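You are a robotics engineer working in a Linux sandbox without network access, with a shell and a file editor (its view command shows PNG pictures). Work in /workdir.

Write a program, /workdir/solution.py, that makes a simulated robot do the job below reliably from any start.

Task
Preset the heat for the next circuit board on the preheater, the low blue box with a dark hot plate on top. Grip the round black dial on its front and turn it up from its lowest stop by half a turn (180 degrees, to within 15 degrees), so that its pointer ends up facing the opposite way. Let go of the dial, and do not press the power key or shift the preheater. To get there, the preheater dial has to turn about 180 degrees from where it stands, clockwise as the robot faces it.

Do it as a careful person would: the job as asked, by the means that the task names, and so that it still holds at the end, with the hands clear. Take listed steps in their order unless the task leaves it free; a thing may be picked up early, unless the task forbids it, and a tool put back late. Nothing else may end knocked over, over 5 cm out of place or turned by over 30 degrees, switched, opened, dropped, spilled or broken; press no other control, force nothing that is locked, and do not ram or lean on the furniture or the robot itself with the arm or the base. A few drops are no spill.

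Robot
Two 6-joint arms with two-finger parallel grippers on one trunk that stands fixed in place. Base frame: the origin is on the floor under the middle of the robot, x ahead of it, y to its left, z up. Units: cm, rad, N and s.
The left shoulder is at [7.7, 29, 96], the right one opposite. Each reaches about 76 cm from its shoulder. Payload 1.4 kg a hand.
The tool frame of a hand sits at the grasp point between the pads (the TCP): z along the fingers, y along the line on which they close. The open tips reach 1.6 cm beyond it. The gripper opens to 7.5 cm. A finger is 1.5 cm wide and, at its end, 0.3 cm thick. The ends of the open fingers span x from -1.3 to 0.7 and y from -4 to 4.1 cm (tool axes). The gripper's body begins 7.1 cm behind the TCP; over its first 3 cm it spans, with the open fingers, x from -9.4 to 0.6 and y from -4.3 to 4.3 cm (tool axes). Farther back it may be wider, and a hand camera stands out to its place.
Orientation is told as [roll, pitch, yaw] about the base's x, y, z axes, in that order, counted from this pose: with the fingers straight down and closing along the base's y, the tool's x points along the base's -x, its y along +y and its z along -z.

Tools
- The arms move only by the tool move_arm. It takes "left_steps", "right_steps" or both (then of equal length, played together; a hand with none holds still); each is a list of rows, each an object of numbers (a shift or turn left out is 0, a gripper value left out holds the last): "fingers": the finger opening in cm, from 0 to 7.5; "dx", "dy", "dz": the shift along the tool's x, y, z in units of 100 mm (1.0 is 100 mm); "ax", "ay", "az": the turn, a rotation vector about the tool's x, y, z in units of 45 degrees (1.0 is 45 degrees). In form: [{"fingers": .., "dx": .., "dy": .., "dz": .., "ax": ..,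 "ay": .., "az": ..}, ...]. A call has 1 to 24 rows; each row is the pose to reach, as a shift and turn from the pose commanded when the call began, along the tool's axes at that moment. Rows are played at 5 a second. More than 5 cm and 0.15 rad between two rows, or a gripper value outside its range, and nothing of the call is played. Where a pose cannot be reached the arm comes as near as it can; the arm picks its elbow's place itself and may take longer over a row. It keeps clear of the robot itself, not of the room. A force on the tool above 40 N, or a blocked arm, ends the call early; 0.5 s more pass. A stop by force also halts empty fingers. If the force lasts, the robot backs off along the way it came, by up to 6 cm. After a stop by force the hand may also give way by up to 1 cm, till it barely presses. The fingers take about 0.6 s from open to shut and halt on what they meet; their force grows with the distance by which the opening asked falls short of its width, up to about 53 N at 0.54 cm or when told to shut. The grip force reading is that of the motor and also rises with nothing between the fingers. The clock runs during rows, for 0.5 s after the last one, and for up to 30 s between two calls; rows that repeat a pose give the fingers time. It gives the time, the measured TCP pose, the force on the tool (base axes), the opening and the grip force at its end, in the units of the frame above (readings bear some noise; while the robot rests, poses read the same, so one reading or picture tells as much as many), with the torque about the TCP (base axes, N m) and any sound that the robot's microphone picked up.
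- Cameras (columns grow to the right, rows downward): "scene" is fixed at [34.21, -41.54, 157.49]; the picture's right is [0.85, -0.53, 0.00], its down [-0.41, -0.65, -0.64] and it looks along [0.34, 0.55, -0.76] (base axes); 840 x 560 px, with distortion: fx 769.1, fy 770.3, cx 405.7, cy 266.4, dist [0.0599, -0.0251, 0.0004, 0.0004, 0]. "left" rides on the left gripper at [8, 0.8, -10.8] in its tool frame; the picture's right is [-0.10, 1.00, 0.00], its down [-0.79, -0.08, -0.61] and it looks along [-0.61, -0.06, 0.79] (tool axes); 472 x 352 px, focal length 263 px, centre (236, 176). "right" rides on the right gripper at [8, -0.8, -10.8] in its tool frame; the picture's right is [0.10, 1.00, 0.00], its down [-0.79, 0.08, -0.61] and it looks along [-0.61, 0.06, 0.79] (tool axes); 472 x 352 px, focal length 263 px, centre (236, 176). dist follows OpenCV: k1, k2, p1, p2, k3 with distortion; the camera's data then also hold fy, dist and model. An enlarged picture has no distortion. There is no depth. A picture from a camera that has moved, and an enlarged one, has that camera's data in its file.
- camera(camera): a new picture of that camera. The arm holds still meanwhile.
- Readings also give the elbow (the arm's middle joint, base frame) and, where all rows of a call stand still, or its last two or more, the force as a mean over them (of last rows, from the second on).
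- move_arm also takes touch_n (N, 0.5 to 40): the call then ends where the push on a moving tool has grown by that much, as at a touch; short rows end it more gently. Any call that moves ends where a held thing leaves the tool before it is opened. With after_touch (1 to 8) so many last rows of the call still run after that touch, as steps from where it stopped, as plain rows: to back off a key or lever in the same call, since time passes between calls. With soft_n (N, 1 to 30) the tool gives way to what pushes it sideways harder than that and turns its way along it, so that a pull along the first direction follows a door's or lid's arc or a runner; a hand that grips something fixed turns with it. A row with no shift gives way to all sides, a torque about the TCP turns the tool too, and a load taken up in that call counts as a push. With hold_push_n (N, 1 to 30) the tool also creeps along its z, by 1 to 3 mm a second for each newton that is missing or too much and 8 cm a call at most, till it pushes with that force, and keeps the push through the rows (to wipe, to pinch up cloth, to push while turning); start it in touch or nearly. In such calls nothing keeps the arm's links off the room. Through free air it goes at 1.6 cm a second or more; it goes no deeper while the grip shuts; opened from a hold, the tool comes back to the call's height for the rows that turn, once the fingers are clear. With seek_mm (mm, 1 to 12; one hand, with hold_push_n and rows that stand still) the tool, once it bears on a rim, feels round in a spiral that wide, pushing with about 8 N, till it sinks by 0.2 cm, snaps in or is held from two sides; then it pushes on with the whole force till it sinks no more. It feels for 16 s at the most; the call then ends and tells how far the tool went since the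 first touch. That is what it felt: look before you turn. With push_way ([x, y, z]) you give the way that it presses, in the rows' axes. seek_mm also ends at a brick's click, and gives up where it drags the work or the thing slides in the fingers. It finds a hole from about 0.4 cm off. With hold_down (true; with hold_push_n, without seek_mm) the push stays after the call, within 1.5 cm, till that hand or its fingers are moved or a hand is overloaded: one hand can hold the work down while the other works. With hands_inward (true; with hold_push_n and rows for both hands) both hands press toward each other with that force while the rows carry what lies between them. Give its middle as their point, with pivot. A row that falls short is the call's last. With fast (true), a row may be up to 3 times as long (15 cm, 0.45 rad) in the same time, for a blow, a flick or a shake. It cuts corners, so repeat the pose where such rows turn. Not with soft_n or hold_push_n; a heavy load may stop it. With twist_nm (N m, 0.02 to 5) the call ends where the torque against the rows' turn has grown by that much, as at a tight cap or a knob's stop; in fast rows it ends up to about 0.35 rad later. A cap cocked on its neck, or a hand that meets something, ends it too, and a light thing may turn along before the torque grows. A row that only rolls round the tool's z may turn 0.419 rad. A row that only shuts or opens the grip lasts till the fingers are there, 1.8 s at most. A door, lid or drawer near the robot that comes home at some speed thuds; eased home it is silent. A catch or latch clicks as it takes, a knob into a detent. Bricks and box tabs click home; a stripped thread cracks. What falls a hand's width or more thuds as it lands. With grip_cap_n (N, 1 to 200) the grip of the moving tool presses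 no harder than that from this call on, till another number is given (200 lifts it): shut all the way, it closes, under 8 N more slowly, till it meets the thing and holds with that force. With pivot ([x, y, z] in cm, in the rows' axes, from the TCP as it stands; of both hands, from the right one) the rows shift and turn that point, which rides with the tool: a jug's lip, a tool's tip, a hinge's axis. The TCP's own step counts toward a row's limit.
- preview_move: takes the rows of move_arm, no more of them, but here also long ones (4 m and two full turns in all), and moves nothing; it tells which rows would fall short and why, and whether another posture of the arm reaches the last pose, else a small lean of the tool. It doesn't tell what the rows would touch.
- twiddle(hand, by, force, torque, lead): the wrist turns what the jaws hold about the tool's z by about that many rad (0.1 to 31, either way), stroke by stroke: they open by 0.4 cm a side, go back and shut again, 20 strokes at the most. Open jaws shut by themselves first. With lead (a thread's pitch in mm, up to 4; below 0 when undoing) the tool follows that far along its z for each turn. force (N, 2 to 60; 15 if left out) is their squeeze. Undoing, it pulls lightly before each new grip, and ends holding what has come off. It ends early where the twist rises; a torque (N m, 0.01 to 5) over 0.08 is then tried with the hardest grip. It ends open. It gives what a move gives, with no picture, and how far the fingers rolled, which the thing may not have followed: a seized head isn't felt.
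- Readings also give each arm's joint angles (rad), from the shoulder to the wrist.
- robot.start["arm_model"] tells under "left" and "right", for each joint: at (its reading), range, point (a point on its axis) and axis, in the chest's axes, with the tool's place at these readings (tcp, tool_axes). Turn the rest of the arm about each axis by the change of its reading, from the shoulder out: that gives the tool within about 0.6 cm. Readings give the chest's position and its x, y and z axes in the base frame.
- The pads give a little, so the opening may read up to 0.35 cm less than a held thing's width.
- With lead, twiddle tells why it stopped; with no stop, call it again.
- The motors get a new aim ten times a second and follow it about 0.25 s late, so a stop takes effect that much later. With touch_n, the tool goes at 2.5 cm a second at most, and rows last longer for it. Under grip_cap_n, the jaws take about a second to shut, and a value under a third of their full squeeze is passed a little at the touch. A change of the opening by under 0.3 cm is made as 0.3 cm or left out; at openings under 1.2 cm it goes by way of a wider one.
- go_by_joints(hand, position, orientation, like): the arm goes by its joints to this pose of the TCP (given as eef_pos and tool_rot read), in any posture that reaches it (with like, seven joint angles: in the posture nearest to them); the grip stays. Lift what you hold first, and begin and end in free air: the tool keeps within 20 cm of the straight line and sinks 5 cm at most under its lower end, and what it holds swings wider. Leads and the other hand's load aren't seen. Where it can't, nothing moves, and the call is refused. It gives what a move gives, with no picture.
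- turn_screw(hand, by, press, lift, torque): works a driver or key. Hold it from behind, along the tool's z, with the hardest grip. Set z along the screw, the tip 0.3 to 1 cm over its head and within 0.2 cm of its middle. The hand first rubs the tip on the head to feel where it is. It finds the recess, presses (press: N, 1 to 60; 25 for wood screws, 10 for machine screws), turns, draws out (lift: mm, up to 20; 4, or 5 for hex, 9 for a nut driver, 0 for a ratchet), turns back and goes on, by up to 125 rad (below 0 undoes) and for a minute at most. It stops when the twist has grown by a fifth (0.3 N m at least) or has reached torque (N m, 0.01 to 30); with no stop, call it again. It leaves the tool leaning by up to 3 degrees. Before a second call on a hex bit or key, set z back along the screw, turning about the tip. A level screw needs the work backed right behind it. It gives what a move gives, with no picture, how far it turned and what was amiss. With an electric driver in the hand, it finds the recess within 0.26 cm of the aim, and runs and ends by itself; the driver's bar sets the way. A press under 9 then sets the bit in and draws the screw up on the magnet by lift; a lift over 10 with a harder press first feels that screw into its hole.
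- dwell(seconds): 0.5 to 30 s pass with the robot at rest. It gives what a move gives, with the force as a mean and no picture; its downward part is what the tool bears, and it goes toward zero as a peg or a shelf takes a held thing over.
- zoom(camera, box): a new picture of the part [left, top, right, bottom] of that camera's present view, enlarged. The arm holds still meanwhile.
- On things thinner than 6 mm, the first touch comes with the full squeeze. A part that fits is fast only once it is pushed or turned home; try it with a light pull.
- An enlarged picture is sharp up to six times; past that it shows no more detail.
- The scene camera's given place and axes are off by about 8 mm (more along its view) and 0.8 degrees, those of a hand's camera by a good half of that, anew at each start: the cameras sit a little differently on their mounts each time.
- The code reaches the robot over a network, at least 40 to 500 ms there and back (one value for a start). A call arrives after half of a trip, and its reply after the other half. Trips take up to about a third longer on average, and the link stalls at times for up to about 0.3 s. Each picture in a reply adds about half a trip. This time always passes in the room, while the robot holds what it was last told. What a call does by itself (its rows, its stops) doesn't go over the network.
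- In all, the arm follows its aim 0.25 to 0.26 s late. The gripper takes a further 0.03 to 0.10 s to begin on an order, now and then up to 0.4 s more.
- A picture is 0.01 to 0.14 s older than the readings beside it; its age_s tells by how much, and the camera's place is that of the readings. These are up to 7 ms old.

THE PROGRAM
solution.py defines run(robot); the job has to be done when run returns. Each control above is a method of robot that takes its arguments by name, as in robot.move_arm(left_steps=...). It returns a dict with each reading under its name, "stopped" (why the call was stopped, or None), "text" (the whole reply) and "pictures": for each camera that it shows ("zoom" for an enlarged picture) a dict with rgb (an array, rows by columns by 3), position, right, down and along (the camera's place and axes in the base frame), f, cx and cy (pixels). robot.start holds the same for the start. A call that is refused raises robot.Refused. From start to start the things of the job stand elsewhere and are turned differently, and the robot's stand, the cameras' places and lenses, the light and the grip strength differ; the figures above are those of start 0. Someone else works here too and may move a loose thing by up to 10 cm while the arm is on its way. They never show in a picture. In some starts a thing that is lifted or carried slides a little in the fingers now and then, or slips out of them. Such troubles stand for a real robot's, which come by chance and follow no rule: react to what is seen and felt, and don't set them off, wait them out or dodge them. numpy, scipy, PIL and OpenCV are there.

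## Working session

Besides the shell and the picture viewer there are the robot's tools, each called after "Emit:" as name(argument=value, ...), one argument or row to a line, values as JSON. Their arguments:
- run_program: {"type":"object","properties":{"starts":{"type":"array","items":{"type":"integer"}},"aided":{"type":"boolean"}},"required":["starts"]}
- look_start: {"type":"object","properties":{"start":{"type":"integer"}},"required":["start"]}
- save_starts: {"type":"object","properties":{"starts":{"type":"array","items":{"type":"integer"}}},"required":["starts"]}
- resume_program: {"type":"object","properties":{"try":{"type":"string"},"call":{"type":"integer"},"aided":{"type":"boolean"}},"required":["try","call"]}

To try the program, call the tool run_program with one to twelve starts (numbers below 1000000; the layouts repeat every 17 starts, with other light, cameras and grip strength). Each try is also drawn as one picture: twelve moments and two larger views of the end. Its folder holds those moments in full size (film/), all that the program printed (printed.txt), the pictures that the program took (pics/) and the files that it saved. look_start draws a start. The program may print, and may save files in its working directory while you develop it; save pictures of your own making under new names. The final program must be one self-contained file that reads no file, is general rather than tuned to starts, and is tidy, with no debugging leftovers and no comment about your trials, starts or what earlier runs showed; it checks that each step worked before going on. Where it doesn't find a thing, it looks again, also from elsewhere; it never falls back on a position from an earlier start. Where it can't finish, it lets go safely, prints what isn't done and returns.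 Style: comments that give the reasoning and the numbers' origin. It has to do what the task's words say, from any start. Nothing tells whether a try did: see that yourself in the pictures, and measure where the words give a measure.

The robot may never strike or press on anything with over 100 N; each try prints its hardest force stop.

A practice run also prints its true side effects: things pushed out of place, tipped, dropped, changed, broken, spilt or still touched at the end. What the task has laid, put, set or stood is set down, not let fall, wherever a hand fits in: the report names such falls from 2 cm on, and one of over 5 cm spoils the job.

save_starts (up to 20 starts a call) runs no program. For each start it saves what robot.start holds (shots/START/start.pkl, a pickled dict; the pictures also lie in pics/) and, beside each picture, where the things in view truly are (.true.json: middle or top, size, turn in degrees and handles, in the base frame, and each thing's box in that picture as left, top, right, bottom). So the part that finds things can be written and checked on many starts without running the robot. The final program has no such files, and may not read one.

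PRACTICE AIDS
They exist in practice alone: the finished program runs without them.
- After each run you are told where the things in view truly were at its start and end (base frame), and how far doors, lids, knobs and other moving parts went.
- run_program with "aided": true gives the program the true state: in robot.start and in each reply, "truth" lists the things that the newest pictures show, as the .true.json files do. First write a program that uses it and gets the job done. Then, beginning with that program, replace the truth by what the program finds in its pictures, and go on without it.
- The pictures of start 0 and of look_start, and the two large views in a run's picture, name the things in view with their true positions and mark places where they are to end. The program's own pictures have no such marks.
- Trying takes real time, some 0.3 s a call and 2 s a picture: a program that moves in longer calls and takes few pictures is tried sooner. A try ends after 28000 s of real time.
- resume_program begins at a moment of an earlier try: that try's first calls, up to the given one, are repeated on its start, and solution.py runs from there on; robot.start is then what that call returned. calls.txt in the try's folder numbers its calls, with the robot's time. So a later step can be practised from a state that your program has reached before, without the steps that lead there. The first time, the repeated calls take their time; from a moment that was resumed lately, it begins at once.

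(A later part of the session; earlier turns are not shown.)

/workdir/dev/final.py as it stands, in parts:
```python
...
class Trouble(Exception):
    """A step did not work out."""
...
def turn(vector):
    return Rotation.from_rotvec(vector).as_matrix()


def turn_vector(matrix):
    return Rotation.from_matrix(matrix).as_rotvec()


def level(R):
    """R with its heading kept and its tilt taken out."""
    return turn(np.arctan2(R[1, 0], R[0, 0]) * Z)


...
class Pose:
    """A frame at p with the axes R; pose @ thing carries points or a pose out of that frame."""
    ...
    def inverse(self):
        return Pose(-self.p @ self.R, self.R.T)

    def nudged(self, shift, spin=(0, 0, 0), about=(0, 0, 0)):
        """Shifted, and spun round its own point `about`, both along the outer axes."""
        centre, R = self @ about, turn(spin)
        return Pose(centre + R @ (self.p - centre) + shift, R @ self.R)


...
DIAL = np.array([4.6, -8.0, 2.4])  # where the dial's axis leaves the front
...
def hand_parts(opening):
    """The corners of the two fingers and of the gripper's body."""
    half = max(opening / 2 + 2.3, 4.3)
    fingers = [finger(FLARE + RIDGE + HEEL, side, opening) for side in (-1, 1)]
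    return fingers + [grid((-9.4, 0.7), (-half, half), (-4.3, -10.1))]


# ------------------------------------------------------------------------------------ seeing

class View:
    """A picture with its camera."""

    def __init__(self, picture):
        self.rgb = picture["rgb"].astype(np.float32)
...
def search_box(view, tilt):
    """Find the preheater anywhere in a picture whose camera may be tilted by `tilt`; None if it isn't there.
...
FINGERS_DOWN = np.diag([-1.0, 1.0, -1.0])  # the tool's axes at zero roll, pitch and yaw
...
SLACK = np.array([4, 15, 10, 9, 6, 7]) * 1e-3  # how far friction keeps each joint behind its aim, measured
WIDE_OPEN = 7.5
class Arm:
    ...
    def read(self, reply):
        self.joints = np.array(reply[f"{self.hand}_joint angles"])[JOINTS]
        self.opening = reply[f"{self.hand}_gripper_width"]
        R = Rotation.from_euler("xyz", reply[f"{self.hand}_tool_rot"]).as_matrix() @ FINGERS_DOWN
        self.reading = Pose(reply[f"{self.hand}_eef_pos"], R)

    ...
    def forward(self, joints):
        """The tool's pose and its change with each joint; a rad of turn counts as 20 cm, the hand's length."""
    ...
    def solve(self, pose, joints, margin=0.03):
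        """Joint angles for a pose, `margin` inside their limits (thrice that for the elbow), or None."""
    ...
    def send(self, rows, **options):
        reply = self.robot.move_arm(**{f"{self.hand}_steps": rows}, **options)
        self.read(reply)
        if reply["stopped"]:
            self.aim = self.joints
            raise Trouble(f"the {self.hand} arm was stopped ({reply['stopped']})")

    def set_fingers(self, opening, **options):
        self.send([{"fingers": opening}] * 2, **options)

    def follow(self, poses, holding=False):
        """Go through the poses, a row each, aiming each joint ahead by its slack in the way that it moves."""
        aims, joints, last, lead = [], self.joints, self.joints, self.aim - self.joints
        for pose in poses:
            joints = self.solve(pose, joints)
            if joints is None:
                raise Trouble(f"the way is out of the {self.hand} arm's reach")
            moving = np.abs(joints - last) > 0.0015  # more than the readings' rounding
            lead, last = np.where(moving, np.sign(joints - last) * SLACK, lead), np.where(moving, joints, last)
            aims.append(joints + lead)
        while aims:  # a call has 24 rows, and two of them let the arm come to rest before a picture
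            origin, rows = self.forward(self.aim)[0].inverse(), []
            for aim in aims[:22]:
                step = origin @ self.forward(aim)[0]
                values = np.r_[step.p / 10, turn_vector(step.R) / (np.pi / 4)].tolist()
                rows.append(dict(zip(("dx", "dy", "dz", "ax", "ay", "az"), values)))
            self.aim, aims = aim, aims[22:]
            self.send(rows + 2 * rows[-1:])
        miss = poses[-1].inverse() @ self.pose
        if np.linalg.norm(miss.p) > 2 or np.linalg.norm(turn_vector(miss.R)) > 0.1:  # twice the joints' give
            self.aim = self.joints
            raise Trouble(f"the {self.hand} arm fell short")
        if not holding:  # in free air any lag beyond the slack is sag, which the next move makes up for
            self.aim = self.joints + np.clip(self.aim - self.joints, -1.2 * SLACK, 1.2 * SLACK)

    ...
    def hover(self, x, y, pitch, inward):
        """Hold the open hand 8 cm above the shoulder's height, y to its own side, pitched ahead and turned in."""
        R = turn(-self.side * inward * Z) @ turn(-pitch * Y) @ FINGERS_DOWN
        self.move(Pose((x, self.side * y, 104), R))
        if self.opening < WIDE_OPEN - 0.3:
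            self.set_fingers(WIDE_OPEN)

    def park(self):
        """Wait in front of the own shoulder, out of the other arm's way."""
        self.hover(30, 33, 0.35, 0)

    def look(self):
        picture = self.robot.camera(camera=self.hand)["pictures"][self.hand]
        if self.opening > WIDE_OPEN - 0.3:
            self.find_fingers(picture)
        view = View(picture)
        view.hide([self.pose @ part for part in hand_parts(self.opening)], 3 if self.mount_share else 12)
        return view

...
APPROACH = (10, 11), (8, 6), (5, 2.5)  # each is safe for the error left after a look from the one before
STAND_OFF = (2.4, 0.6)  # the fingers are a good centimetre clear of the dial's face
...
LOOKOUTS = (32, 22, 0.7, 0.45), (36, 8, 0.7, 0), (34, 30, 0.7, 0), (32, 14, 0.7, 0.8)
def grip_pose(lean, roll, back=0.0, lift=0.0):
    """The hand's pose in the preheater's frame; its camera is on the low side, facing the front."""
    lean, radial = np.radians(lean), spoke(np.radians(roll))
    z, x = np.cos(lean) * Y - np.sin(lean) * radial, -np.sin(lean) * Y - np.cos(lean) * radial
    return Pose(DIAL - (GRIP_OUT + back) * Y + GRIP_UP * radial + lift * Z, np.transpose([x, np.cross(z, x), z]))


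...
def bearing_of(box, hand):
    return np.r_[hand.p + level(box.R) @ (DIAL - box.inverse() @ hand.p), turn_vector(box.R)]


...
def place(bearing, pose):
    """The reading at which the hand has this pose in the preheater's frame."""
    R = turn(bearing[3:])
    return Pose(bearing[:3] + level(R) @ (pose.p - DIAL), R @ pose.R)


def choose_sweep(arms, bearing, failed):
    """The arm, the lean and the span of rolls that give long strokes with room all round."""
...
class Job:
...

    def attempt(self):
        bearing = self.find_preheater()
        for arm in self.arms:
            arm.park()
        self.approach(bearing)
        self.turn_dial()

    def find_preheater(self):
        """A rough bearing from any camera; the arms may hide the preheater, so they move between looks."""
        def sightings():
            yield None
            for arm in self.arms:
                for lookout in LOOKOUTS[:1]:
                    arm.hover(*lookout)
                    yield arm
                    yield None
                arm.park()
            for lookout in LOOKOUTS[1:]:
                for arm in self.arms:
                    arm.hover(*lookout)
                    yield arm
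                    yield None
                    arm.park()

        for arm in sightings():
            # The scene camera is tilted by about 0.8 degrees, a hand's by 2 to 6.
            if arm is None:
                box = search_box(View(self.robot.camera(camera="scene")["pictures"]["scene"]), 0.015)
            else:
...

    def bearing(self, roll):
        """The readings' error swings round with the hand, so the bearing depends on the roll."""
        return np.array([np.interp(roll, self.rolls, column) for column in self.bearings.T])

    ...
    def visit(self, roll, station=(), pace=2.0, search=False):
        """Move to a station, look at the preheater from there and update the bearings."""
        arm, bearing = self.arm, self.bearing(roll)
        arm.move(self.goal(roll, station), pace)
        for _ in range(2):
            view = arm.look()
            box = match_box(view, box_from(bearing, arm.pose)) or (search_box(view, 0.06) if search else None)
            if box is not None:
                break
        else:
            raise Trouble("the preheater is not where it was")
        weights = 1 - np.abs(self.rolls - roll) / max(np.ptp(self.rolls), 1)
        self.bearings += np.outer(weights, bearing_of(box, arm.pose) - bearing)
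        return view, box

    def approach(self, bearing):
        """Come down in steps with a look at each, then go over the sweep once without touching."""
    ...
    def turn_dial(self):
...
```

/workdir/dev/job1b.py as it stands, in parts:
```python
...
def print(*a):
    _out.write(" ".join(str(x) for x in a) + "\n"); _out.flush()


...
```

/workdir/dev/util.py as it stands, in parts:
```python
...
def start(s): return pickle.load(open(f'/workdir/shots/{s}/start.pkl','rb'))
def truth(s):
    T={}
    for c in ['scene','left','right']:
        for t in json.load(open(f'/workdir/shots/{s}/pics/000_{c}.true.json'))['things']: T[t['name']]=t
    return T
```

View /workdir/start0/pics/000_scene.png

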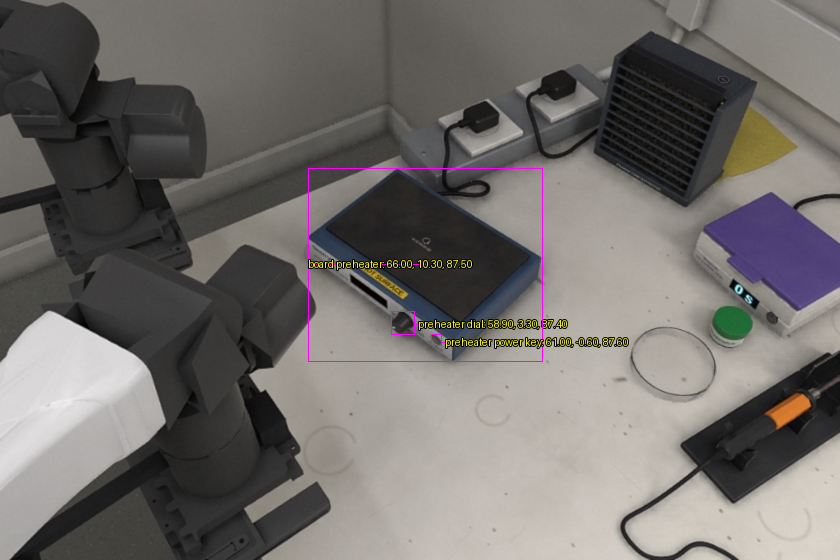

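```bash
cd /workdir; sed -n 306,316p dev/final.py; cat > dev/t_starts.py <<'E'
from final import *
from util import start,truth
np.set_printoptions(precision=2,suppress=True,linewidth=220)
for s in range(17):
    st=start(s);T=truth(s);b=T['board preheater']
    box=Pose(np.array(b['centre'])-2.5*Z,turn(np.radians(b['yaw'])*Z))
    print(s,'dial',box@DIAL,'yaw',round(b['yaw']),'L',np.array(st['left_eef_pos']),np.array(st['left_tool_rot']),'R',np.array(st['right_eef_pos']),np.array(st['right_tool_rot']))
    print('     ',[(k,np.round(v.get('centre',v.get('top',[0,0,0]))).tolist(),np.round(v.get('size',[0])).tolist()) for k,v in T.items() if 'preheater' not in k][:12])
E
cd dev; python t_starts.py
```

```text
        seen = sample(view.free, view.project(pose @ self.points)) > 0.99
        return pose, seen & (np.abs(miss(pose)) < 0.8) & (weight > 0.3), seen


def match_box(view, guess, reach=20):
    """The preheater's pose near a guess, or None unless its edges, the dial's among them, bear it out."""
    best, best_share = None, 0.65  # the long edges alone, which fit at any sideways shift, make up about half
    for ranges in ((0.98, 1, 1.02), (0.9, 0.93, 0.96), (1.04, 1.07, 1.1)):
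        rough = box_edges(view, guess).slide(view, guess, reach, ranges)
        edges = box_edges(view, rough)
        box, good, seen = edges.fit(view, rough, guess, (2, 0.04))
0 dial [59.69  3.56 87.4 ] yaw -73 L [ 30.71  12.78 101.12] [-0.01 -0.   -0.  ] R [ 30.29 -13.87 101.04] [ 0.01  0.   -0.  ]
      [('pliers', [48.0, -35.0, 86.0], [17.0, 4.0, 2.0])]
1 dial [57.82  0.24 87.4 ] yaw -91 L [ 29.44  15.46 100.97] [ 0.01  0.01 -0.  ] R [ 30.46 -14.54 101.36] [ 0.01 -0.02  0.  ]
      [('pliers', [48.0, -35.0, 86.0], [17.0, 4.0, 2.0])]
2 dial [73.62 -5.42 87.4 ] yaw -126 L [ 31.73   9.98 101.14] [-0.01  0.   -0.  ] R [ 25.88  -8.4  101.04] [0.01 0.   0.  ]
      []
3 dial [65.3   3.89 87.4 ] yaw -33 L [ 27.22  44.82 100.79] [0.01 0.   0.01] R [ 28.32 -17.56 101.03] [0.01 0.   0.  ]
      [('pliers', [43.0, -30.0, 86.0], [17.0, 4.0, 2.0]), ('iron cord', [68.0, -30.0, 86.0], [0])]
4 dial [49.29  9.5  87.4 ] yaw -147 L [39.92 30.1  88.58] [-0.01 -0.01  0.  ] R [ 39.7  -30.2   88.46] [-0.  0.  0.]
      [('pliers', [48.0, -35.0, 86.0], [17.0, 4.0, 2.0]), ('iron cord', [73.0, -35.0, 86.0], [0]), ('flux brush', [75.0, -45.0, 85.0], [14.0, 1.0, 1.0]), ('lacquer brush', [75.0, -47.0, 85.0], [14.0, 1.0, 1.0]), ('soldering iron', [85.0, -26.0, 89.0], [2.0, 20.0, 2.0])]
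5 dial [48.24 23.84 87.4 ] yaw -160 L [ 27.59  42.67 101.02] [0.01 0.   0.  ] R [ 39.77 -30.2   88.32] [-0.01 -0.    0.  ]
      [('pliers', [48.0, -30.0, 86.0], [17.0, 4.0, 2.0]), ('iron cord', [73.0, -30.0, 86.0], [0]), ('flux brush', [75.0, -40.0, 85.0], [14.0, 1.0, 1.0]), ('lacquer brush', [75.0, -42.0, 85.0], [14.0, 1.0, 1.0]), ('small solder reel', [80.0, -46.0, 87.0], [6.0, 4.0, 3.0]), ('control board', [72.0, -58.0, 87.0], [19.0, 9.0, 3.0]), ('soldering iron', [85.0, -22.0, 89.0], [2.0, 20.0, 2.0])]
6 dial [54.6   1.24 87.4 ] yaw -107 L [ 24.18  12.41 103.41] [-0.01  0.   -0.01] R [ 25.84  -8.99 101.03] [-0.   -0.01  0.  ]
      [('pliers', [53.0, -30.0, 86.0], [17.0, 4.0, 2.0])]
7 dial [51.74 -5.94 87.4 ] yaw -98 L [ 26.46   6.31 101.13] [-0.01  0.   -0.  ] R [ 28.74 -16.76 100.99] [0.01 0.   0.  ]
      [('pliers', [48.0, -35.0, 86.0], [17.0, 4.0, 2.0])]
8 dial [56.04 18.94 87.4 ] yaw -160 L [ 26.07  39.2  100.92] [-0.01 -0.   -0.01] R [ 39.67 -30.05  88.38] [0.01 0.   0.  ]
      [('pliers', [53.0, -35.0, 86.0], [17.0, 4.0, 2.0]), ('iron cord', [78.0, -35.0, 86.0], [0]), ('flux brush', [80.0, -45.0, 85.0], [14.0, 1.0, 1.0]), ('lacquer brush', [80.0, -47.0, 85.0], [14.0, 1.0, 1.0])]
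9 dial [54.92 -0.64 87.4 ] yaw -102 L [ 29.65  15.03 101.06] [-0.01  0.   -0.01] R [ 25.65  -9.56 101.07] [ 0.01 -0.01  0.  ]
      [('pliers', [48.0, -35.0, 86.0], [17.0, 4.0, 2.0])]
10 dial [58.68  4.47 87.4 ] yaw -111 L [ 29.54  15.63 101.05] [ 0. -0. -0.] R [ 27.36  -4.23 101.01] [ 0.03 -0.02  0.  ]
      [('pliers', [53.0, -35.0, 86.0], [17.0, 4.0, 2.0])]
11 dial [61.96 11.48 87.4 ] yaw -173 L [ 31.54  23.81 101.02] [0.01 0.   0.  ] R [ 39.76 -30.29  88.44] [-0.01 -0.    0.  ]
      [('pliers', [53.0, -35.0, 86.0], [17.0, 4.0, 2.0]), ('iron cord', [78.0, -35.0, 86.0], [0])]
12 dial [45.84 16.49 87.4 ] yaw -149 L [39.74 30.29 88.52] [ 0.01 -0.    0.  ] R [ 39.74 -30.3   88.43] [-0.01 -0.    0.  ]
      [('pliers', [48.0, -35.0, 86.0], [17.0, 4.0, 2.0]), ('iron cord', [73.0, -35.0, 86.0], [0]), ('flux brush', [75.0, -45.0, 85.0], [14.0, 1.0, 1.0]), ('lacquer brush', [75.0, -47.0, 85.0], [14.0, 1.0, 1.0]), ('soldering iron', [85.0, -26.0, 89.0], [2.0, 20.0, 2.0]), ('glass dish', [82.0, -16.0, 86.0], [9.0, 9.0, 1.0])]
13 dial [56.07  2.81 87.4 ] yaw -101 L [ 30.05  14.85 101.14] [-0.   -0.02 -0.  ] R [ 26.15  -7.5  101.04] [0.01 0.   0.  ]
      [('pliers', [48.0, -30.0, 86.0], [17.0, 4.0, 2.0])]
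14 dial [52.18 14.07 87.4 ] yaw -144 L [39.86 29.89 88.55] [-0.01 -0.01 -0.  ] R [ 39.41 -29.88  88.45] [0.01 0.01 0.01]
      [('pliers', [48.0, -35.0, 86.0], [17.0, 4.0, 2.0]), ('iron cord', [73.0, -35.0, 86.0], [0]), ('flux brush', [75.0, -45.0, 85.0], [14.0, 1.0, 1.0]), ('lacquer brush', [75.0, -47.0, 85.0], [14.0, 1.0, 1.0]), ('soldering iron', [85.0, -26.0, 89.0], [2.0, 20.0, 2.0])]
15 dial [61.   -0.32 87.4 ] yaw -62 L [39.78 30.13 88.63] [-0.01 -0.    0.  ] R [ 39.82 -30.08  88.51] [-0.   -0.01  0.01]
      [('pliers', [43.0, -35.0, 86.0], [17.0, 4.0, 2.0]), ('iron cord', [68.0, -35.0, 86.0], [0]), ('flux brush', [70.0, -45.0, 85.0], [14.0, 1.0, 1.0]), ('lacquer brush', [70.0, -47.0, 85.0], [14.0, 1.0, 1.0]), ('soldering iron', [80.0, -26.0, 89.0], [2.0, 20.0, 2.0]), ('glass dish', [77.0, -16.0, 86.0], [9.0, 9.0, 1.0]), ('iron stand', [82.0, -26.0, 88.0], [7.0, 22.0, 5.0])]
16 dial [53.32  2.06 87.4 ] yaw -100 L [ 28.01  18.36 101.03] [ 0.01 -0.01 -0.  ] R [ 25.4  -10.11 101.01] [ 0. -0.  0.]
      [('pliers', [48.0, -30.0, 86.0], [17.0, 4.0, 2.0])]
```

```bash
cd /workdir/dev; python - <<'E'
s=open('final.py').read()
old=s[s.index("    def attempt(self):"):s.index("    def bearing(self, roll):")]
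new='''    def attempt(self):
        self.approach(self.find_preheater())
        self.turn_dial()

    def find_preheater(self):
        """Park both arms and give a rough bearing; the hands go looking if the scene camera finds nothing."""
        bearing = self.sight()
        for arm in self.arms:
            arm.park()
        for lookout in LOOKOUTS:
            for arm in self.arms:
                if bearing is None:
                    arm.hover(*lookout)
                    bearing = self.sight(arm)
                    arm.park()
        if bearing is None:
            raise Trouble("the preheater is nowhere to be seen")
        return bearing

    def sight(self, arm=None):
        """A bearing from this arm's camera, else from the scene camera, or None."""
        box = search_box(arm.look(), HAND_TILT) if arm else None
        if box is not None:
            return np.r_[bearing_of(box, arm.pose)[:3], turn_vector(level(box.R))]
        box = search_box(View(self.robot.camera(camera="scene")["pictures"]["scene"]), SCENE_TILT)
        return None if box is None else np.r_[box @ DIAL, turn_vector(level(box.R))]

'''
s=s.replace(old,new)
s=s.replace("(search_box(view, 0.06) if search else None)","(search_box(view, HAND_TILT) if search else None)")
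s=s.replace('''# ------------------------------------------------------------------------------------ seeing

''','''# ------------------------------------------------------------------------------------ seeing

SCENE_TILT, HAND_TILT = 0.015, 0.06  # the cameras' axes are off by about 0.8 and by 2 to 6 degrees


''')
open('final.py','w').write(s)
E
cat > t_moves.py <<'E'
from final import *
import final
from util import start,truth
import glob,time
np.set_printoptions(precision=2,suppress=True,linewidth=220)
class R0: pass
class MockArm(Arm):
    def follow(self,poses,holding=False):
        j=self.joints
        for i,p in enumerate(poses):
            j2=self.solve(p,j)
            if j2 is None: raise Trouble(f'{self.hand} {i}/{len(poses)} at {p.p} j {j}')
            self.jump=max(self.jump,np.abs(j2-j).max()); j=j2
        self.joints=j; self.reading=self.forward(j)[0]
    jump=0
def T_of(s):
    b=truth(s)['board preheater'];return Pose(np.array(b['centre'])-2.5*Z,turn(np.radians(b['yaw'])*Z))
S=sorted(int(p.split('/')[-1]) for p in glob.glob('../shots/*'))
if __name__=='__main__':
  for s in S:
    r=R0();r.start=start(s)
    for h in ('left','right'):
        a=MockArm(r,h)
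        try:
            a.park()
        except Trouble as e: print(s,'park',e); continue
        if s<3:
          for lo in LOOKOUTS:
            try:
                a.hover(*lo); j=a.joints; a.park(); print(s,h,lo,j)
            except Trouble as e: print(s,'look',lo,e)
        if a.jump>0.15: print(s,h,'jump',a.jump)
  print(a.limits)
E
python t_moves.py
```

```text
0 left (32, 22, 0.7, 0.45) [ 0.24 -0.45  2.04  0.86  1.44 -0.16]
0 left (36, 8, 0.7, 0) [0.77 0.03 1.64 0.93 2.04 0.64]
0 left (34, 30, 0.7, 0) [-0.   -0.42  2.03  0.84  1.57 -0.  ]
0 left (32, 14, 0.7, 0.8) [ 0.47 -0.31  1.95  0.82  1.36 -0.25]
0 right (32, 22, 0.7, 0.45) [ 0.24 -0.44  2.04  0.86  1.44 -0.16]
0 right (36, 8, 0.7, 0) [0.77 0.03 1.64 0.93 2.04 0.64]
0 right (34, 30, 0.7, 0) [ 0.   -0.42  2.03  0.84  1.57 -0.  ]
0 right (32, 14, 0.7, 0.8) [ 0.47 -0.31  1.95  0.82  1.36 -0.25]
1 left (32, 22, 0.7, 0.45) [ 0.24 -0.45  2.04  0.86  1.44 -0.16]
1 left (36, 8, 0.7, 0) [0.77 0.03 1.64 0.93 2.04 0.64]
1 left (34, 30, 0.7, 0) [-0.   -0.42  2.03  0.83  1.57 -0.  ]
1 left (32, 14, 0.7, 0.8) [ 0.47 -0.31  1.95  0.82  1.36 -0.25]
1 right (32, 22, 0.7, 0.45) [ 0.24 -0.44  2.04  0.86  1.44 -0.16]
1 right (36, 8, 0.7, 0) [0.77 0.03 1.64 0.93 2.04 0.64]
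1 right (34, 30, 0.7, 0) [ 0.   -0.42  2.03  0.83  1.57  0.  ]
1 right (32, 14, 0.7, 0.8) [ 0.47 -0.31  1.95  0.82  1.36 -0.25]
2 left (32, 22, 0.7, 0.45) [ 0.24 -0.45  2.04  0.86  1.44 -0.16]
2 left (36, 8, 0.7, 0) [0.77 0.03 1.64 0.93 2.04 0.64]
2 left (34, 30, 0.7, 0) [-0.   -0.42  2.03  0.84  1.57 -0.  ]
2 left (32, 14, 0.7, 0.8) [ 0.47 -0.31  1.95  0.82  1.36 -0.25]
2 right (32, 22, 0.7, 0.45) [ 0.24 -0.45  2.04  0.86  1.44 -0.16]
2 right (36, 8, 0.7, 0) [0.77 0.03 1.64 0.93 2.04 0.64]
2 right (34, 30, 0.7, 0) [ 0.   -0.42  2.03  0.84  1.57  0.  ]
2 right (32, 14, 0.7, 0.8) [ 0.48 -0.31  1.95  0.82  1.36 -0.25]
6 park left 0/11 at [ 24.71  14.28 103.46] j [0.66 0.07 1.54 1.53 1.56 0.65]
[[-2.58  3.02]
 [-1.54  2.06]
 [ 0.03  3.05]
 [-1.54  1.54]
 [ 0.03  3.11]
 [-2.06  2.06]]
```

```bash
cd /workdir/dev; python - <<'E'
s=open('final.py').read()
old=s[s.index("    def follow(self, poses, holding=False):"):s.index("    def park(self):")]
new='''    def reach(self, pose, joints):
        joints = self.solve(pose, joints)
        if joints is None:
            raise Trouble(f"the way is out of the {self.hand} arm's reach")
        return joints

    def play(self, path, holding=False):
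        """Go through these joint angles, a row each, aiming each joint ahead by its slack."""
        aims, last, lead = [], self.joints, self.aim - self.joints
        for joints in path:
            moving = np.abs(joints - last) > 0.0015  # more than the readings' rounding
            lead, last = np.where(moving, np.sign(joints - last) * SLACK, lead), np.where(moving, joints, last)
            aims.append(joints + lead)
        while aims:  # a call has 24 rows, and two of them let the arm come to rest before a picture
            origin, rows = self.forward(self.aim)[0].inverse(), []
            for aim in aims[:22]:
                step = origin @ self.forward(aim)[0]
                values = np.r_[step.p / 10, turn_vector(step.R) / (np.pi / 4)].tolist()
                rows.append(dict(zip(("dx", "dy", "dz", "ax", "ay", "az"), values)))
            self.send(rows + 2 * rows[-1:])
            self.aim, aims = aim, aims[22:]
        miss = self.forward(path[-1])[0].inverse() @ self.reading
        if np.linalg.norm(miss.p) > 2 or np.linalg.norm(turn_vector(miss.R)) > 0.1:  # twice the joints' give
            self.aim = self.joints
            raise Trouble(f"the {self.hand} arm fell short")
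        if not holding:  # in free air any lag beyond the slack is sag, which the next move makes up for
            self.aim = self.joints + np.clip(self.aim - self.joints, -1.2 * SLACK, 1.2 * SLACK)

    def follow(self, poses, holding=False):
        path = [self.joints]
        for pose in poses:
            path.append(self.reach(pose, path[-1]))
        self.play(path[1:], holding)

    def move(self, goal, pace):
        """Go straight to a pose by `pace` cm and 0.07 rad a row, under half of what a row may be."""
        start = self.pose
        shift, spin = goal.p - start.p, turn_vector(goal.R @ start.R.T)
        n = int(max(np.linalg.norm(shift) / pace, np.linalg.norm(spin) / 0.07)) + 1
        self.follow([start.nudged(t * shift, t * spin) for t in np.arange(1, n + 1) / n])

    def hover(self, x, y, pitch, inward):
        """Hold the open hand 8 cm above the shoulders, y to its own side, pitched ahead and turned inward.

        It goes by its joints, since a straight line may lead past the wrist's limit.
        """
        R = turn(-self.side * inward * Z) @ turn(-pitch * Y) @ FINGERS_DOWN
        goal = self.reach(Pose((x, self.side * y, 104), R), self.joints)
        n = int(np.abs(goal - self.joints).sum() / 0.08) + 1  # at most 0.08 rad and 4 cm a row
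        self.play(np.linspace(self.joints, goal, n + 1)[1:])
        if self.opening < WIDE_OPEN - 0.3:
            self.set_fingers(WIDE_OPEN)

'''
s=s.replace(old,new)
open('final.py','w').write(s)
E
cat > t_moves.py <<'E'
from final import *
import final,sys
from util import start,truth
import glob,time
np.set_printoptions(precision=2,suppress=True,linewidth=220)
class R0: pass
class MockArm(Arm):
    def play(self,path,holding=False):
        j=self.joints; last=self.forward(j)[0]
        self.lowest=[]
        for j2 in path:
            T=self.forward(j2)[0]
            self.step=np.maximum(self.step,[np.linalg.norm(T.p-last.p),np.linalg.norm(turn_vector(T.R@last.R.T)),np.abs(j2-j).max()]); j=j2; last=T
            self.lowest.append(min((T@p)[:,2].min() for p in hand_parts(7.5)+[np.array([[10,0,-10.8],[10,0,-13]])]))
        self.joints=j; self.reading=self.forward(j)[0]
    step=np.zeros(3)
def T_of(s):
    b=truth(s)['board preheater'];return Pose(np.array(b['centre'])-2.5*Z,turn(np.radians(b['yaw'])*Z))
S=sorted(int(p.split('/')[-1]) for p in glob.glob('../shots/*'))
if __name__=='__main__':
  mx=0
  for s in S:
    r=R0();r.start=start(s)
    for h in ('left','right'):
        a=MockArm(r,h); z0=a.reading.p[2]-1.6
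        try:
            a.park()
            if min(a.lowest)<z0-0.5: print(s,h,'dip',z0,min(a.lowest))
        except Trouble as e: print(s,'park',e); continue
        if s<1:
          for lo in LOOKOUTS:
            a.hover(*lo); j=a.joints; print(s,h,lo,j,min(a.lowest),len(a.lowest)); a.park()
        mx=np.maximum(mx,a.step)
  print(mx)
  rng=np.random.default_rng(0)
  for s in range(17):
    r=R0();r.start=start(s);T=T_of(s);res=[]
    for k in range(6):
        arms=[MockArm(r,h) for h in ('left','right')]
        for a in arms:a.park()
        b=np.r_[T@DIAL+rng.normal(0,1.2,3),turn_vector(turn(rng.normal(0,0.02)*Z)@T.R)]
        try:
            t=time.process_time();stage='choose'
            a,lean,lo,hi=choose_sweep(arms,b,[]);dt=time.process_time()-t
            stage='approach'
            a.move(place(b,grip_pose(lean,(lo+hi)/2,*APPROACH[0])),2);low1=min(a.lowest)
            b=np.r_[T@DIAL+rng.normal(0,1.0,3),turn_vector(turn(rng.normal(0,0.04,3))@T.R)]
            for at in APPROACH[1:]: a.move(place(b,grip_pose(lean,(lo+hi)/2,*at)),2)
            stage='choose2'
            a,lean,lo,hi=choose_sweep([a],b,[])
            stage='sweep'
            for roll in ((lo+hi)/2,hi,lo): a.move(place(b,grip_pose(lean,roll,*STAND_OFF)),2)
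            a.move(place(b,grip_pose(lean,lo)),0.5)
            a.follow([place(b,grip_pose(lean,x)) for x in np.linspace(lo,hi,15)])
            a.move(place(b,grip_pose(lean,hi,*STAND_OFF)),2)
            stage='withdraw'
            a.move(place(b,grip_pose(lean,hi,*APPROACH[0])),1)
            stage='park';z0=a.lowest[-1];a.park()
            res.append(f'{a.hand[0]}{lean}:{lo}..{hi}'+(f' dip{min(a.lowest):.0f}' if min(a.lowest)<z0-1 else '')+(f' j{a.step[2]:.2f}' if a.step[2]>0.2 else ''))
        except Trouble as e: res.append(f'FAIL {stage} {e}')
    print(s,'%.1fs'%dt,'low %.0f'%low1,res,flush=True)
E
python t_moves.py
```

```text
0 left (32, 22, 0.7, 0.45) [ 0.24 -0.45  2.04  0.86  1.44 -0.16] 102.02532458972856 17
0 left (36, 8, 0.7, 0) [0.77 0.03 1.64 0.93 2.04 0.64] 101.82400431268587 37
0 left (34, 30, 0.7, 0) [-0.   -0.42  2.03  0.84  1.57 -0.  ] 101.96859684467199 15
0 left (32, 14, 0.7, 0.8) [ 0.47 -0.31  1.95  0.82  1.36 -0.25] 101.88316952933256 20
0 right (32, 22, 0.7, 0.45) [ 0.24 -0.44  2.04  0.86  1.44 -0.16] 102.02513949255808 17
0 right (36, 8, 0.7, 0) [0.77 0.03 1.64 0.93 2.04 0.64] 101.824783182275 37
0 right (34, 30, 0.7, 0) [ 0.   -0.42  2.03  0.84  1.57 -0.  ] 101.9686206865124 15
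0 right (32, 14, 0.7, 0.8) [ 0.47 -0.31  1.95  0.82  1.36 -0.25] 101.88299676128945 20
[1.23 0.04 0.04]
0 0.5s low 98 ['r41:-25..25', 'r41:-25..25', 'r41:-25..25', 'r41:-25..25', 'r41:-25..25', 'r41:-25..25']
1 0.4s low 98 ['r38:-25..25', 'l38:-30..20', 'l41:-25..25', 'l41:-25..25', 'l41:-25..25', 'l38:-25..25']
2 1.8s low 96 ['r41:35..60', 'r41:30..60', 'r41:35..60', 'r41:35..60', 'r41:45..60', 'r41:30..60']
3 1.5s low 98 ['r38:-45..5 j0.22', 'r38:-50..-5', 'r38:-50..-10', 'r38:-50..-5', 'r38:-50..0', 'r38:-25..25']
4 1.1s low 98 ['l41:-25..25', 'l41:-25..25', 'l41:-25..25', 'l41:-25..25', 'l41:-25..25', 'l41:-25..25']
5 1.3s low 97 ['l41:-25..25', 'l41:-25..25', 'l41:-20..30', 'l41:-15..35', 'l41:-25..25', 'l41:-25..25']
6 0.6s low 97 ['l41:-25..25', 'l41:-25..25', 'l41:-25..25', 'l41:-25..25', 'l41:-25..25', 'l41:-25..25']
7 0.3s low 97 ['r41:-25..25', 'r41:-25..25', 'r41:-25..25', 'r41:-25..25', 'r41:-25..25', 'r41:-25..25']
8 1.3s low 97 ['l41:-15..35', 'l41:-15..35', 'l41:-10..40', 'l41:-15..35', 'l41:-15..35', 'l41:-15..35']
9 0.4s low 98 ['l41:-25..25', 'l41:-25..25', 'l41:-25..25', 'l41:-25..25', 'l41:-25..25', 'l41:-25..25']
10 0.6s low 99 ['l41:-25..25', 'l41:-25..25', 'l41:-25..25', 'l41:-25..25', 'l41:-25..25', 'l41:-25..25']
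11 1.5s low 97 ['l41:5..55', 'l41:10..60', 'l41:10..60', 'l41:15..60', 'l41:10..60', 'l41:10..60']
12 1.1s low 95 ['l41:-25..25', 'l41:-25..25', 'l41:-25..25', 'l41:-25..25', 'l41:-25..25', 'l41:-25..25']
13 0.5s low 97 ['l41:-25..25', 'l41:-25..25', 'l41:-25..25', 'l41:-25..25', 'l41:-25..25', 'l41:-25..25']
14 0.9s low 96 ['l41:-25..25', 'l41:-25..25', 'l41:-25..25', 'l41:-25..25', 'l41:-25..25', 'l41:-25..25']
15 0.7s low 96 ['r41:-25..25', 'r41:-25..25', 'r41:-25..25', 'r41:-25..25', 'r41:-25..25', 'r41:-25..25']
16 0.4s low 98 ['l41:-25..25', 'l41:-25..25', 'l41:-25..25', 'l41:-25..25', 'l41:-25..25', 'l41:-25..25']
```

```bash
cd /workdir; cp dev/final.py solution.py; rm -rf __pycache__; python -m pyflakes solution.py 2>&1 | head; awk 'length>120' solution.py | wc -l; ls -la pics | head
```

```text
python3.13: No module named pyflakes
0
total 8
drwxr-xr-x 2 agent agent 4096 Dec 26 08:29 .
drwxr-xr-x 7 agent agent 4096 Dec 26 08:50 ..
```

Emit:
run_program(
  starts=[12,4,6],
)

```text
start 12: the program ran to its end; ended at 100 s after 60 calls; force stops 0; side effects: none; picture: runs/014_start12/film.png
truly, at the start (base frame, cm): preheater dial middle [45.4, 17.3, 87.4], turned to 0.0 degrees (shut 0.0, open 240.0); board preheater middle [53.9, 12.0, 87.5], turned -149.0 degrees; pliers middle [48.2, -35.1, 85.8], turned -90.0 degrees; preheater power key middle [42.1, 14.3, 87.6], slid to -0.0 (shut 0.0, open 0.2); iron cord middle [72.6, -35.4, 85.6]; preheater cord middle [72.7, 15.3, 87.7]; flux brush middle [74.8, -45.2, 85.4], turned 2.0 degrees; lacquer brush middle [74.8, -47.2, 85.4], turned 2.0 degrees; soldering iron middle [85.1, -26.5, 89.1], turned -90.0 degrees; preheater plug middle [84.0, 24.7, 90.1], turned -90.0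 degrees; glass dish middle [82.0, -15.5, 85.7], turned -90.0 degrees
truly, at the end (base frame, cm): preheater dial middle [45.4, 17.3, 87.4], turned to 179.6 degrees (shut 0.0, open 240.0); board preheater middle [53.9, 12.0, 87.5], turned -149.0 degrees; preheater power key middle [42.1, 14.3, 87.6], slid to -0.0 (shut 0.0, open 0.2); pliers middle [48.2, -35.1, 85.8], turned -90.0 degrees; preheater cord middle [72.7, 15.3, 87.7]
truly, parts that move: preheater dial turns from 0 (shut) to 240 (open) degrees: 0 at the start, 0 to 179.6 on the way, 179.6 at the end; preheater power key slides from 0 (shut) to 2 (open) mm: -0 at the start, -0 to -0 on the way, -0 at the end
Done: the dial is turned up by 179 degrees and the hands are clear.

start 4: the program ran to its end; ended at 101 s after 60 calls; force stops 0; side effects: none; picture: runs/014_start4/film.png
truly, at the start (base frame, cm): preheater dial middle [48.8, 10.2, 87.4], turned to 0.0 degrees (shut 0.0, open 240.0); board preheater middle [57.5, 5.3, 87.5], turned -147.0 degrees; pliers middle [48.2, -35.1, 85.8], turned -90.0 degrees; iron cord middle [72.6, -35.4, 85.6]; flux brush middle [74.8, -45.2, 85.4], turned 2.0 degrees; lacquer brush middle [74.8, -47.2, 85.4], turned 2.0 degrees; preheater cord middle [74.8, 12.8, 88.0]; soldering iron middle [85.1, -26.5, 89.1], turned -90.0 degrees; preheater plug middle [84.0, 24.7, 90.1], turned -90.0 degrees
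truly, at the end (base frame, cm): preheater dial middle [48.8, 10.2, 87.4], turned to 178.8 degrees (shut 0.0, open 240.0); board preheater middle [57.5, 5.3, 87.5], turned -147.0 degrees; preheater power key middle [45.6, 7.1, 87.6], slid to -0.0 (shut 0.0, open 0.2); pliers middle [48.2, -35.1, 85.8], turned -90.0 degrees; preheater cord middle [74.8, 12.8, 88.0]; preheater plug middle [84.0, 24.7, 90.1], turned -90.0 degrees
truly, parts that move: preheater dial turns from 0 (shut) to 240 (open) degrees: 0 at the start, 0 to 178.8 on the way, 178.8 at the end; preheater power key slides from 0 (shut) to 2 (open) mm: -0 at the start, -0 to -0 on the way, -0 at the end
Done: the dial is turned up by 179 degrees and the hands are clear.

start 6: the program ran to its end; ended at 109 s after 59 calls; force stops 0; side effects: none; picture: runs/014_start6/film.png
truly, at the start (base frame, cm): preheater dial middle [53.8, 1.4, 87.4], turned to 0.0 degrees (shut 0.0, open 240.0); board preheater middle [63.6, 3.3, 87.5], turned -107.0 degrees; preheater power key middle [53.4, -3.0, 87.6], slid to -0.0 (shut 0.0, open 0.2); pliers middle [53.2, -30.1, 85.8], turned -90.0 degrees
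truly, at the end (base frame, cm): preheater dial middle [53.8, 1.4, 87.4], turned to 177.6 degrees (shut 0.0, open 240.0); board preheater middle [63.6, 3.3, 87.5], turned -107.0 degrees; preheater power key middle [53.4, -3.1, 87.6], slid to -0.0 (shut 0.0, open 0.2); pliers middle [53.2, -30.1, 85.8], turned -90.0 degrees; preheater cord middle [79.8, 18.6, 87.7]
truly, parts that move: preheater dial turns from 0 (shut) to 240 (open) degrees: 0 at the start, 0 to 177.6 on the way, 177.6 at the end; preheater power key slides from 0 (shut) to 2 (open) mm: -0 at the start, -0 to -0 on the way, -0 at the end
Done: the dial is turned up by 178 degrees and the hands are clear.
```

View /workdir/runs/014_start12/film.png

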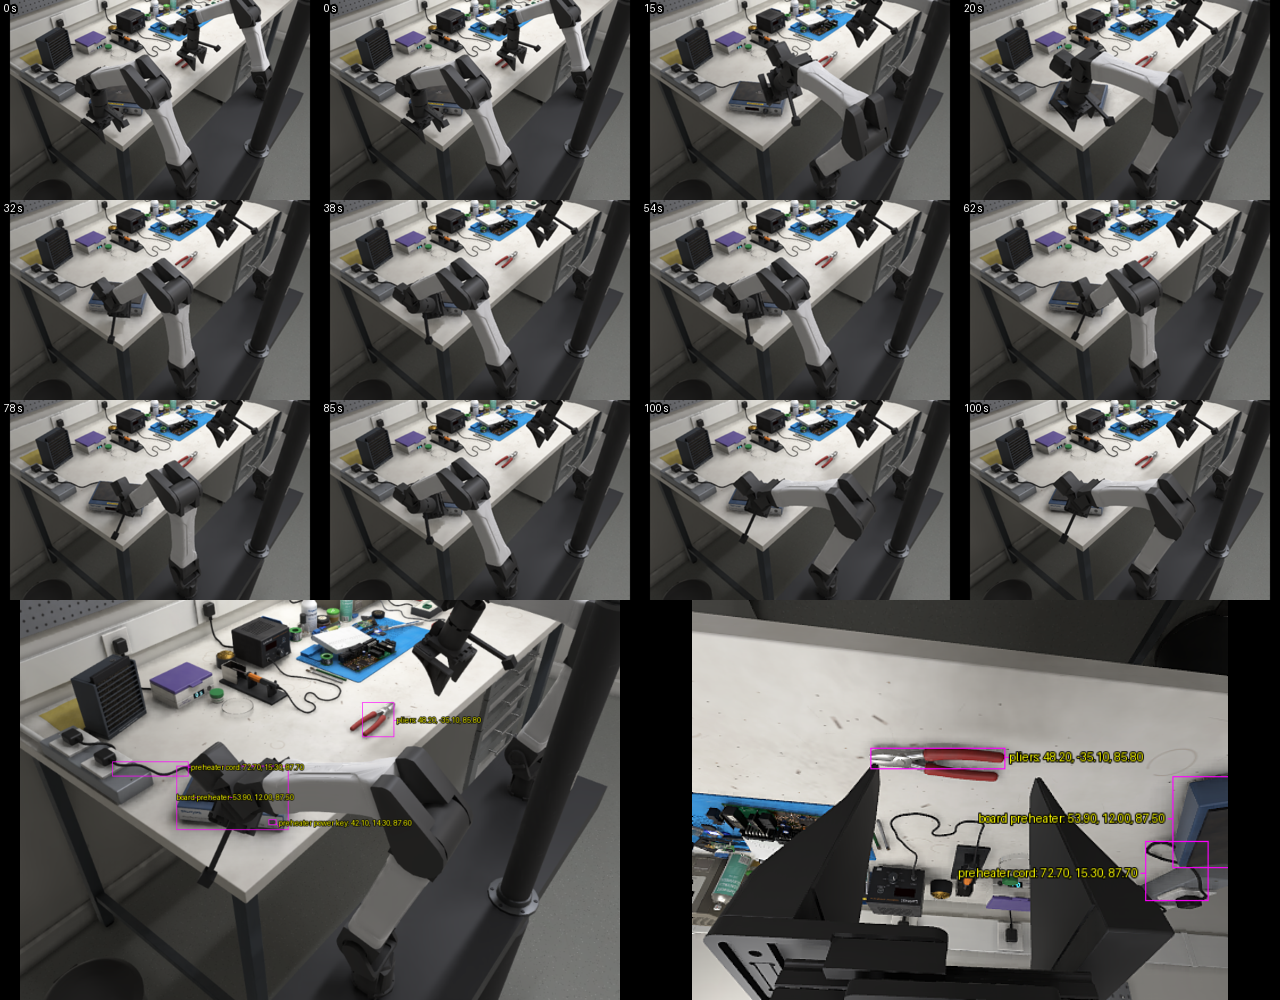

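```bash
cd /workdir; cut -c1-170 runs/014_start12/calls.txt; ls runs/014_start12/pics | grep png | head -50 | tr '\n' ' '
```

```text
1 0.1 s camera
2 5.7 s move_arm
3 10.2 s move_arm
4 14.6 s move_arm
5 14.7 s camera
6 19.3 s move_arm
7 20.3 s camera
8 24.7 s move_arm
9 24.9 s camera
10 26.6 s move_arm
11 26.7 s camera
12 28.4 s move_arm
13 28.5 s camera
14 30.3 s move_arm
15 31.7 s move_arm
16 31.8 s camera
17 34.2 s move_arm
18 34.3 s camera
19 38.0 s move_arm
20 38.0 s camera
21 38.2 s zoom
22 40.2 s move_arm
23 40.3 s camera
24 42.4 s move_arm
25 46.6 s move_arm
26 48.2 s move_arm
27 50.0 s move_arm
28 50.0 s camera
29 50.2 s zoom
30 53.6 s move_arm
31 53.7 s camera
32 55.8 s move_arm
33 55.8 s camera
34 58.4 s move_arm
35 62.4 s move_arm
36 64.0 s move_arm
37 65.7 s move_arm
38 65.8 s camera
39 66.0 s zoom
40 69.4 s move_arm
41 69.5 s camera
42 71.5 s move_arm
43 71.6 s camera
44 74.0 s move_arm
45 77.9 s move_arm
46 79.5 s move_arm
47 81.3 s move_arm
48 81.4 s camera
49 81.5 s zoom
50 85.0 s move_arm
51 85.1 s camera
52 87.2 s move_arm
53 87.2 s camera
54 89.1 s move_arm
55 93.3 s move_arm
56 94.5 s move_arm
57 96.2 s move_arm
58 96.3 s camera
59 96.5 s zoom
60 100.1 s move_arm
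000_left.png 000_right.png 000_scene.png 001_scene.png 007_left.png 009_left.png 012_left.png 015_left.png 017_left.png 021_left.png 023_left.png 026_left.png 027_zoom.png 029_left.png 035_left.png 036_zoom.png 039_left.png 041_left.png 047_left.png 048_zoom.png 051_left.png 053_left.png 059_left.png 060_zoom.png 063_left.png 065_left.png 071_left.png 072_zoom.png 
```

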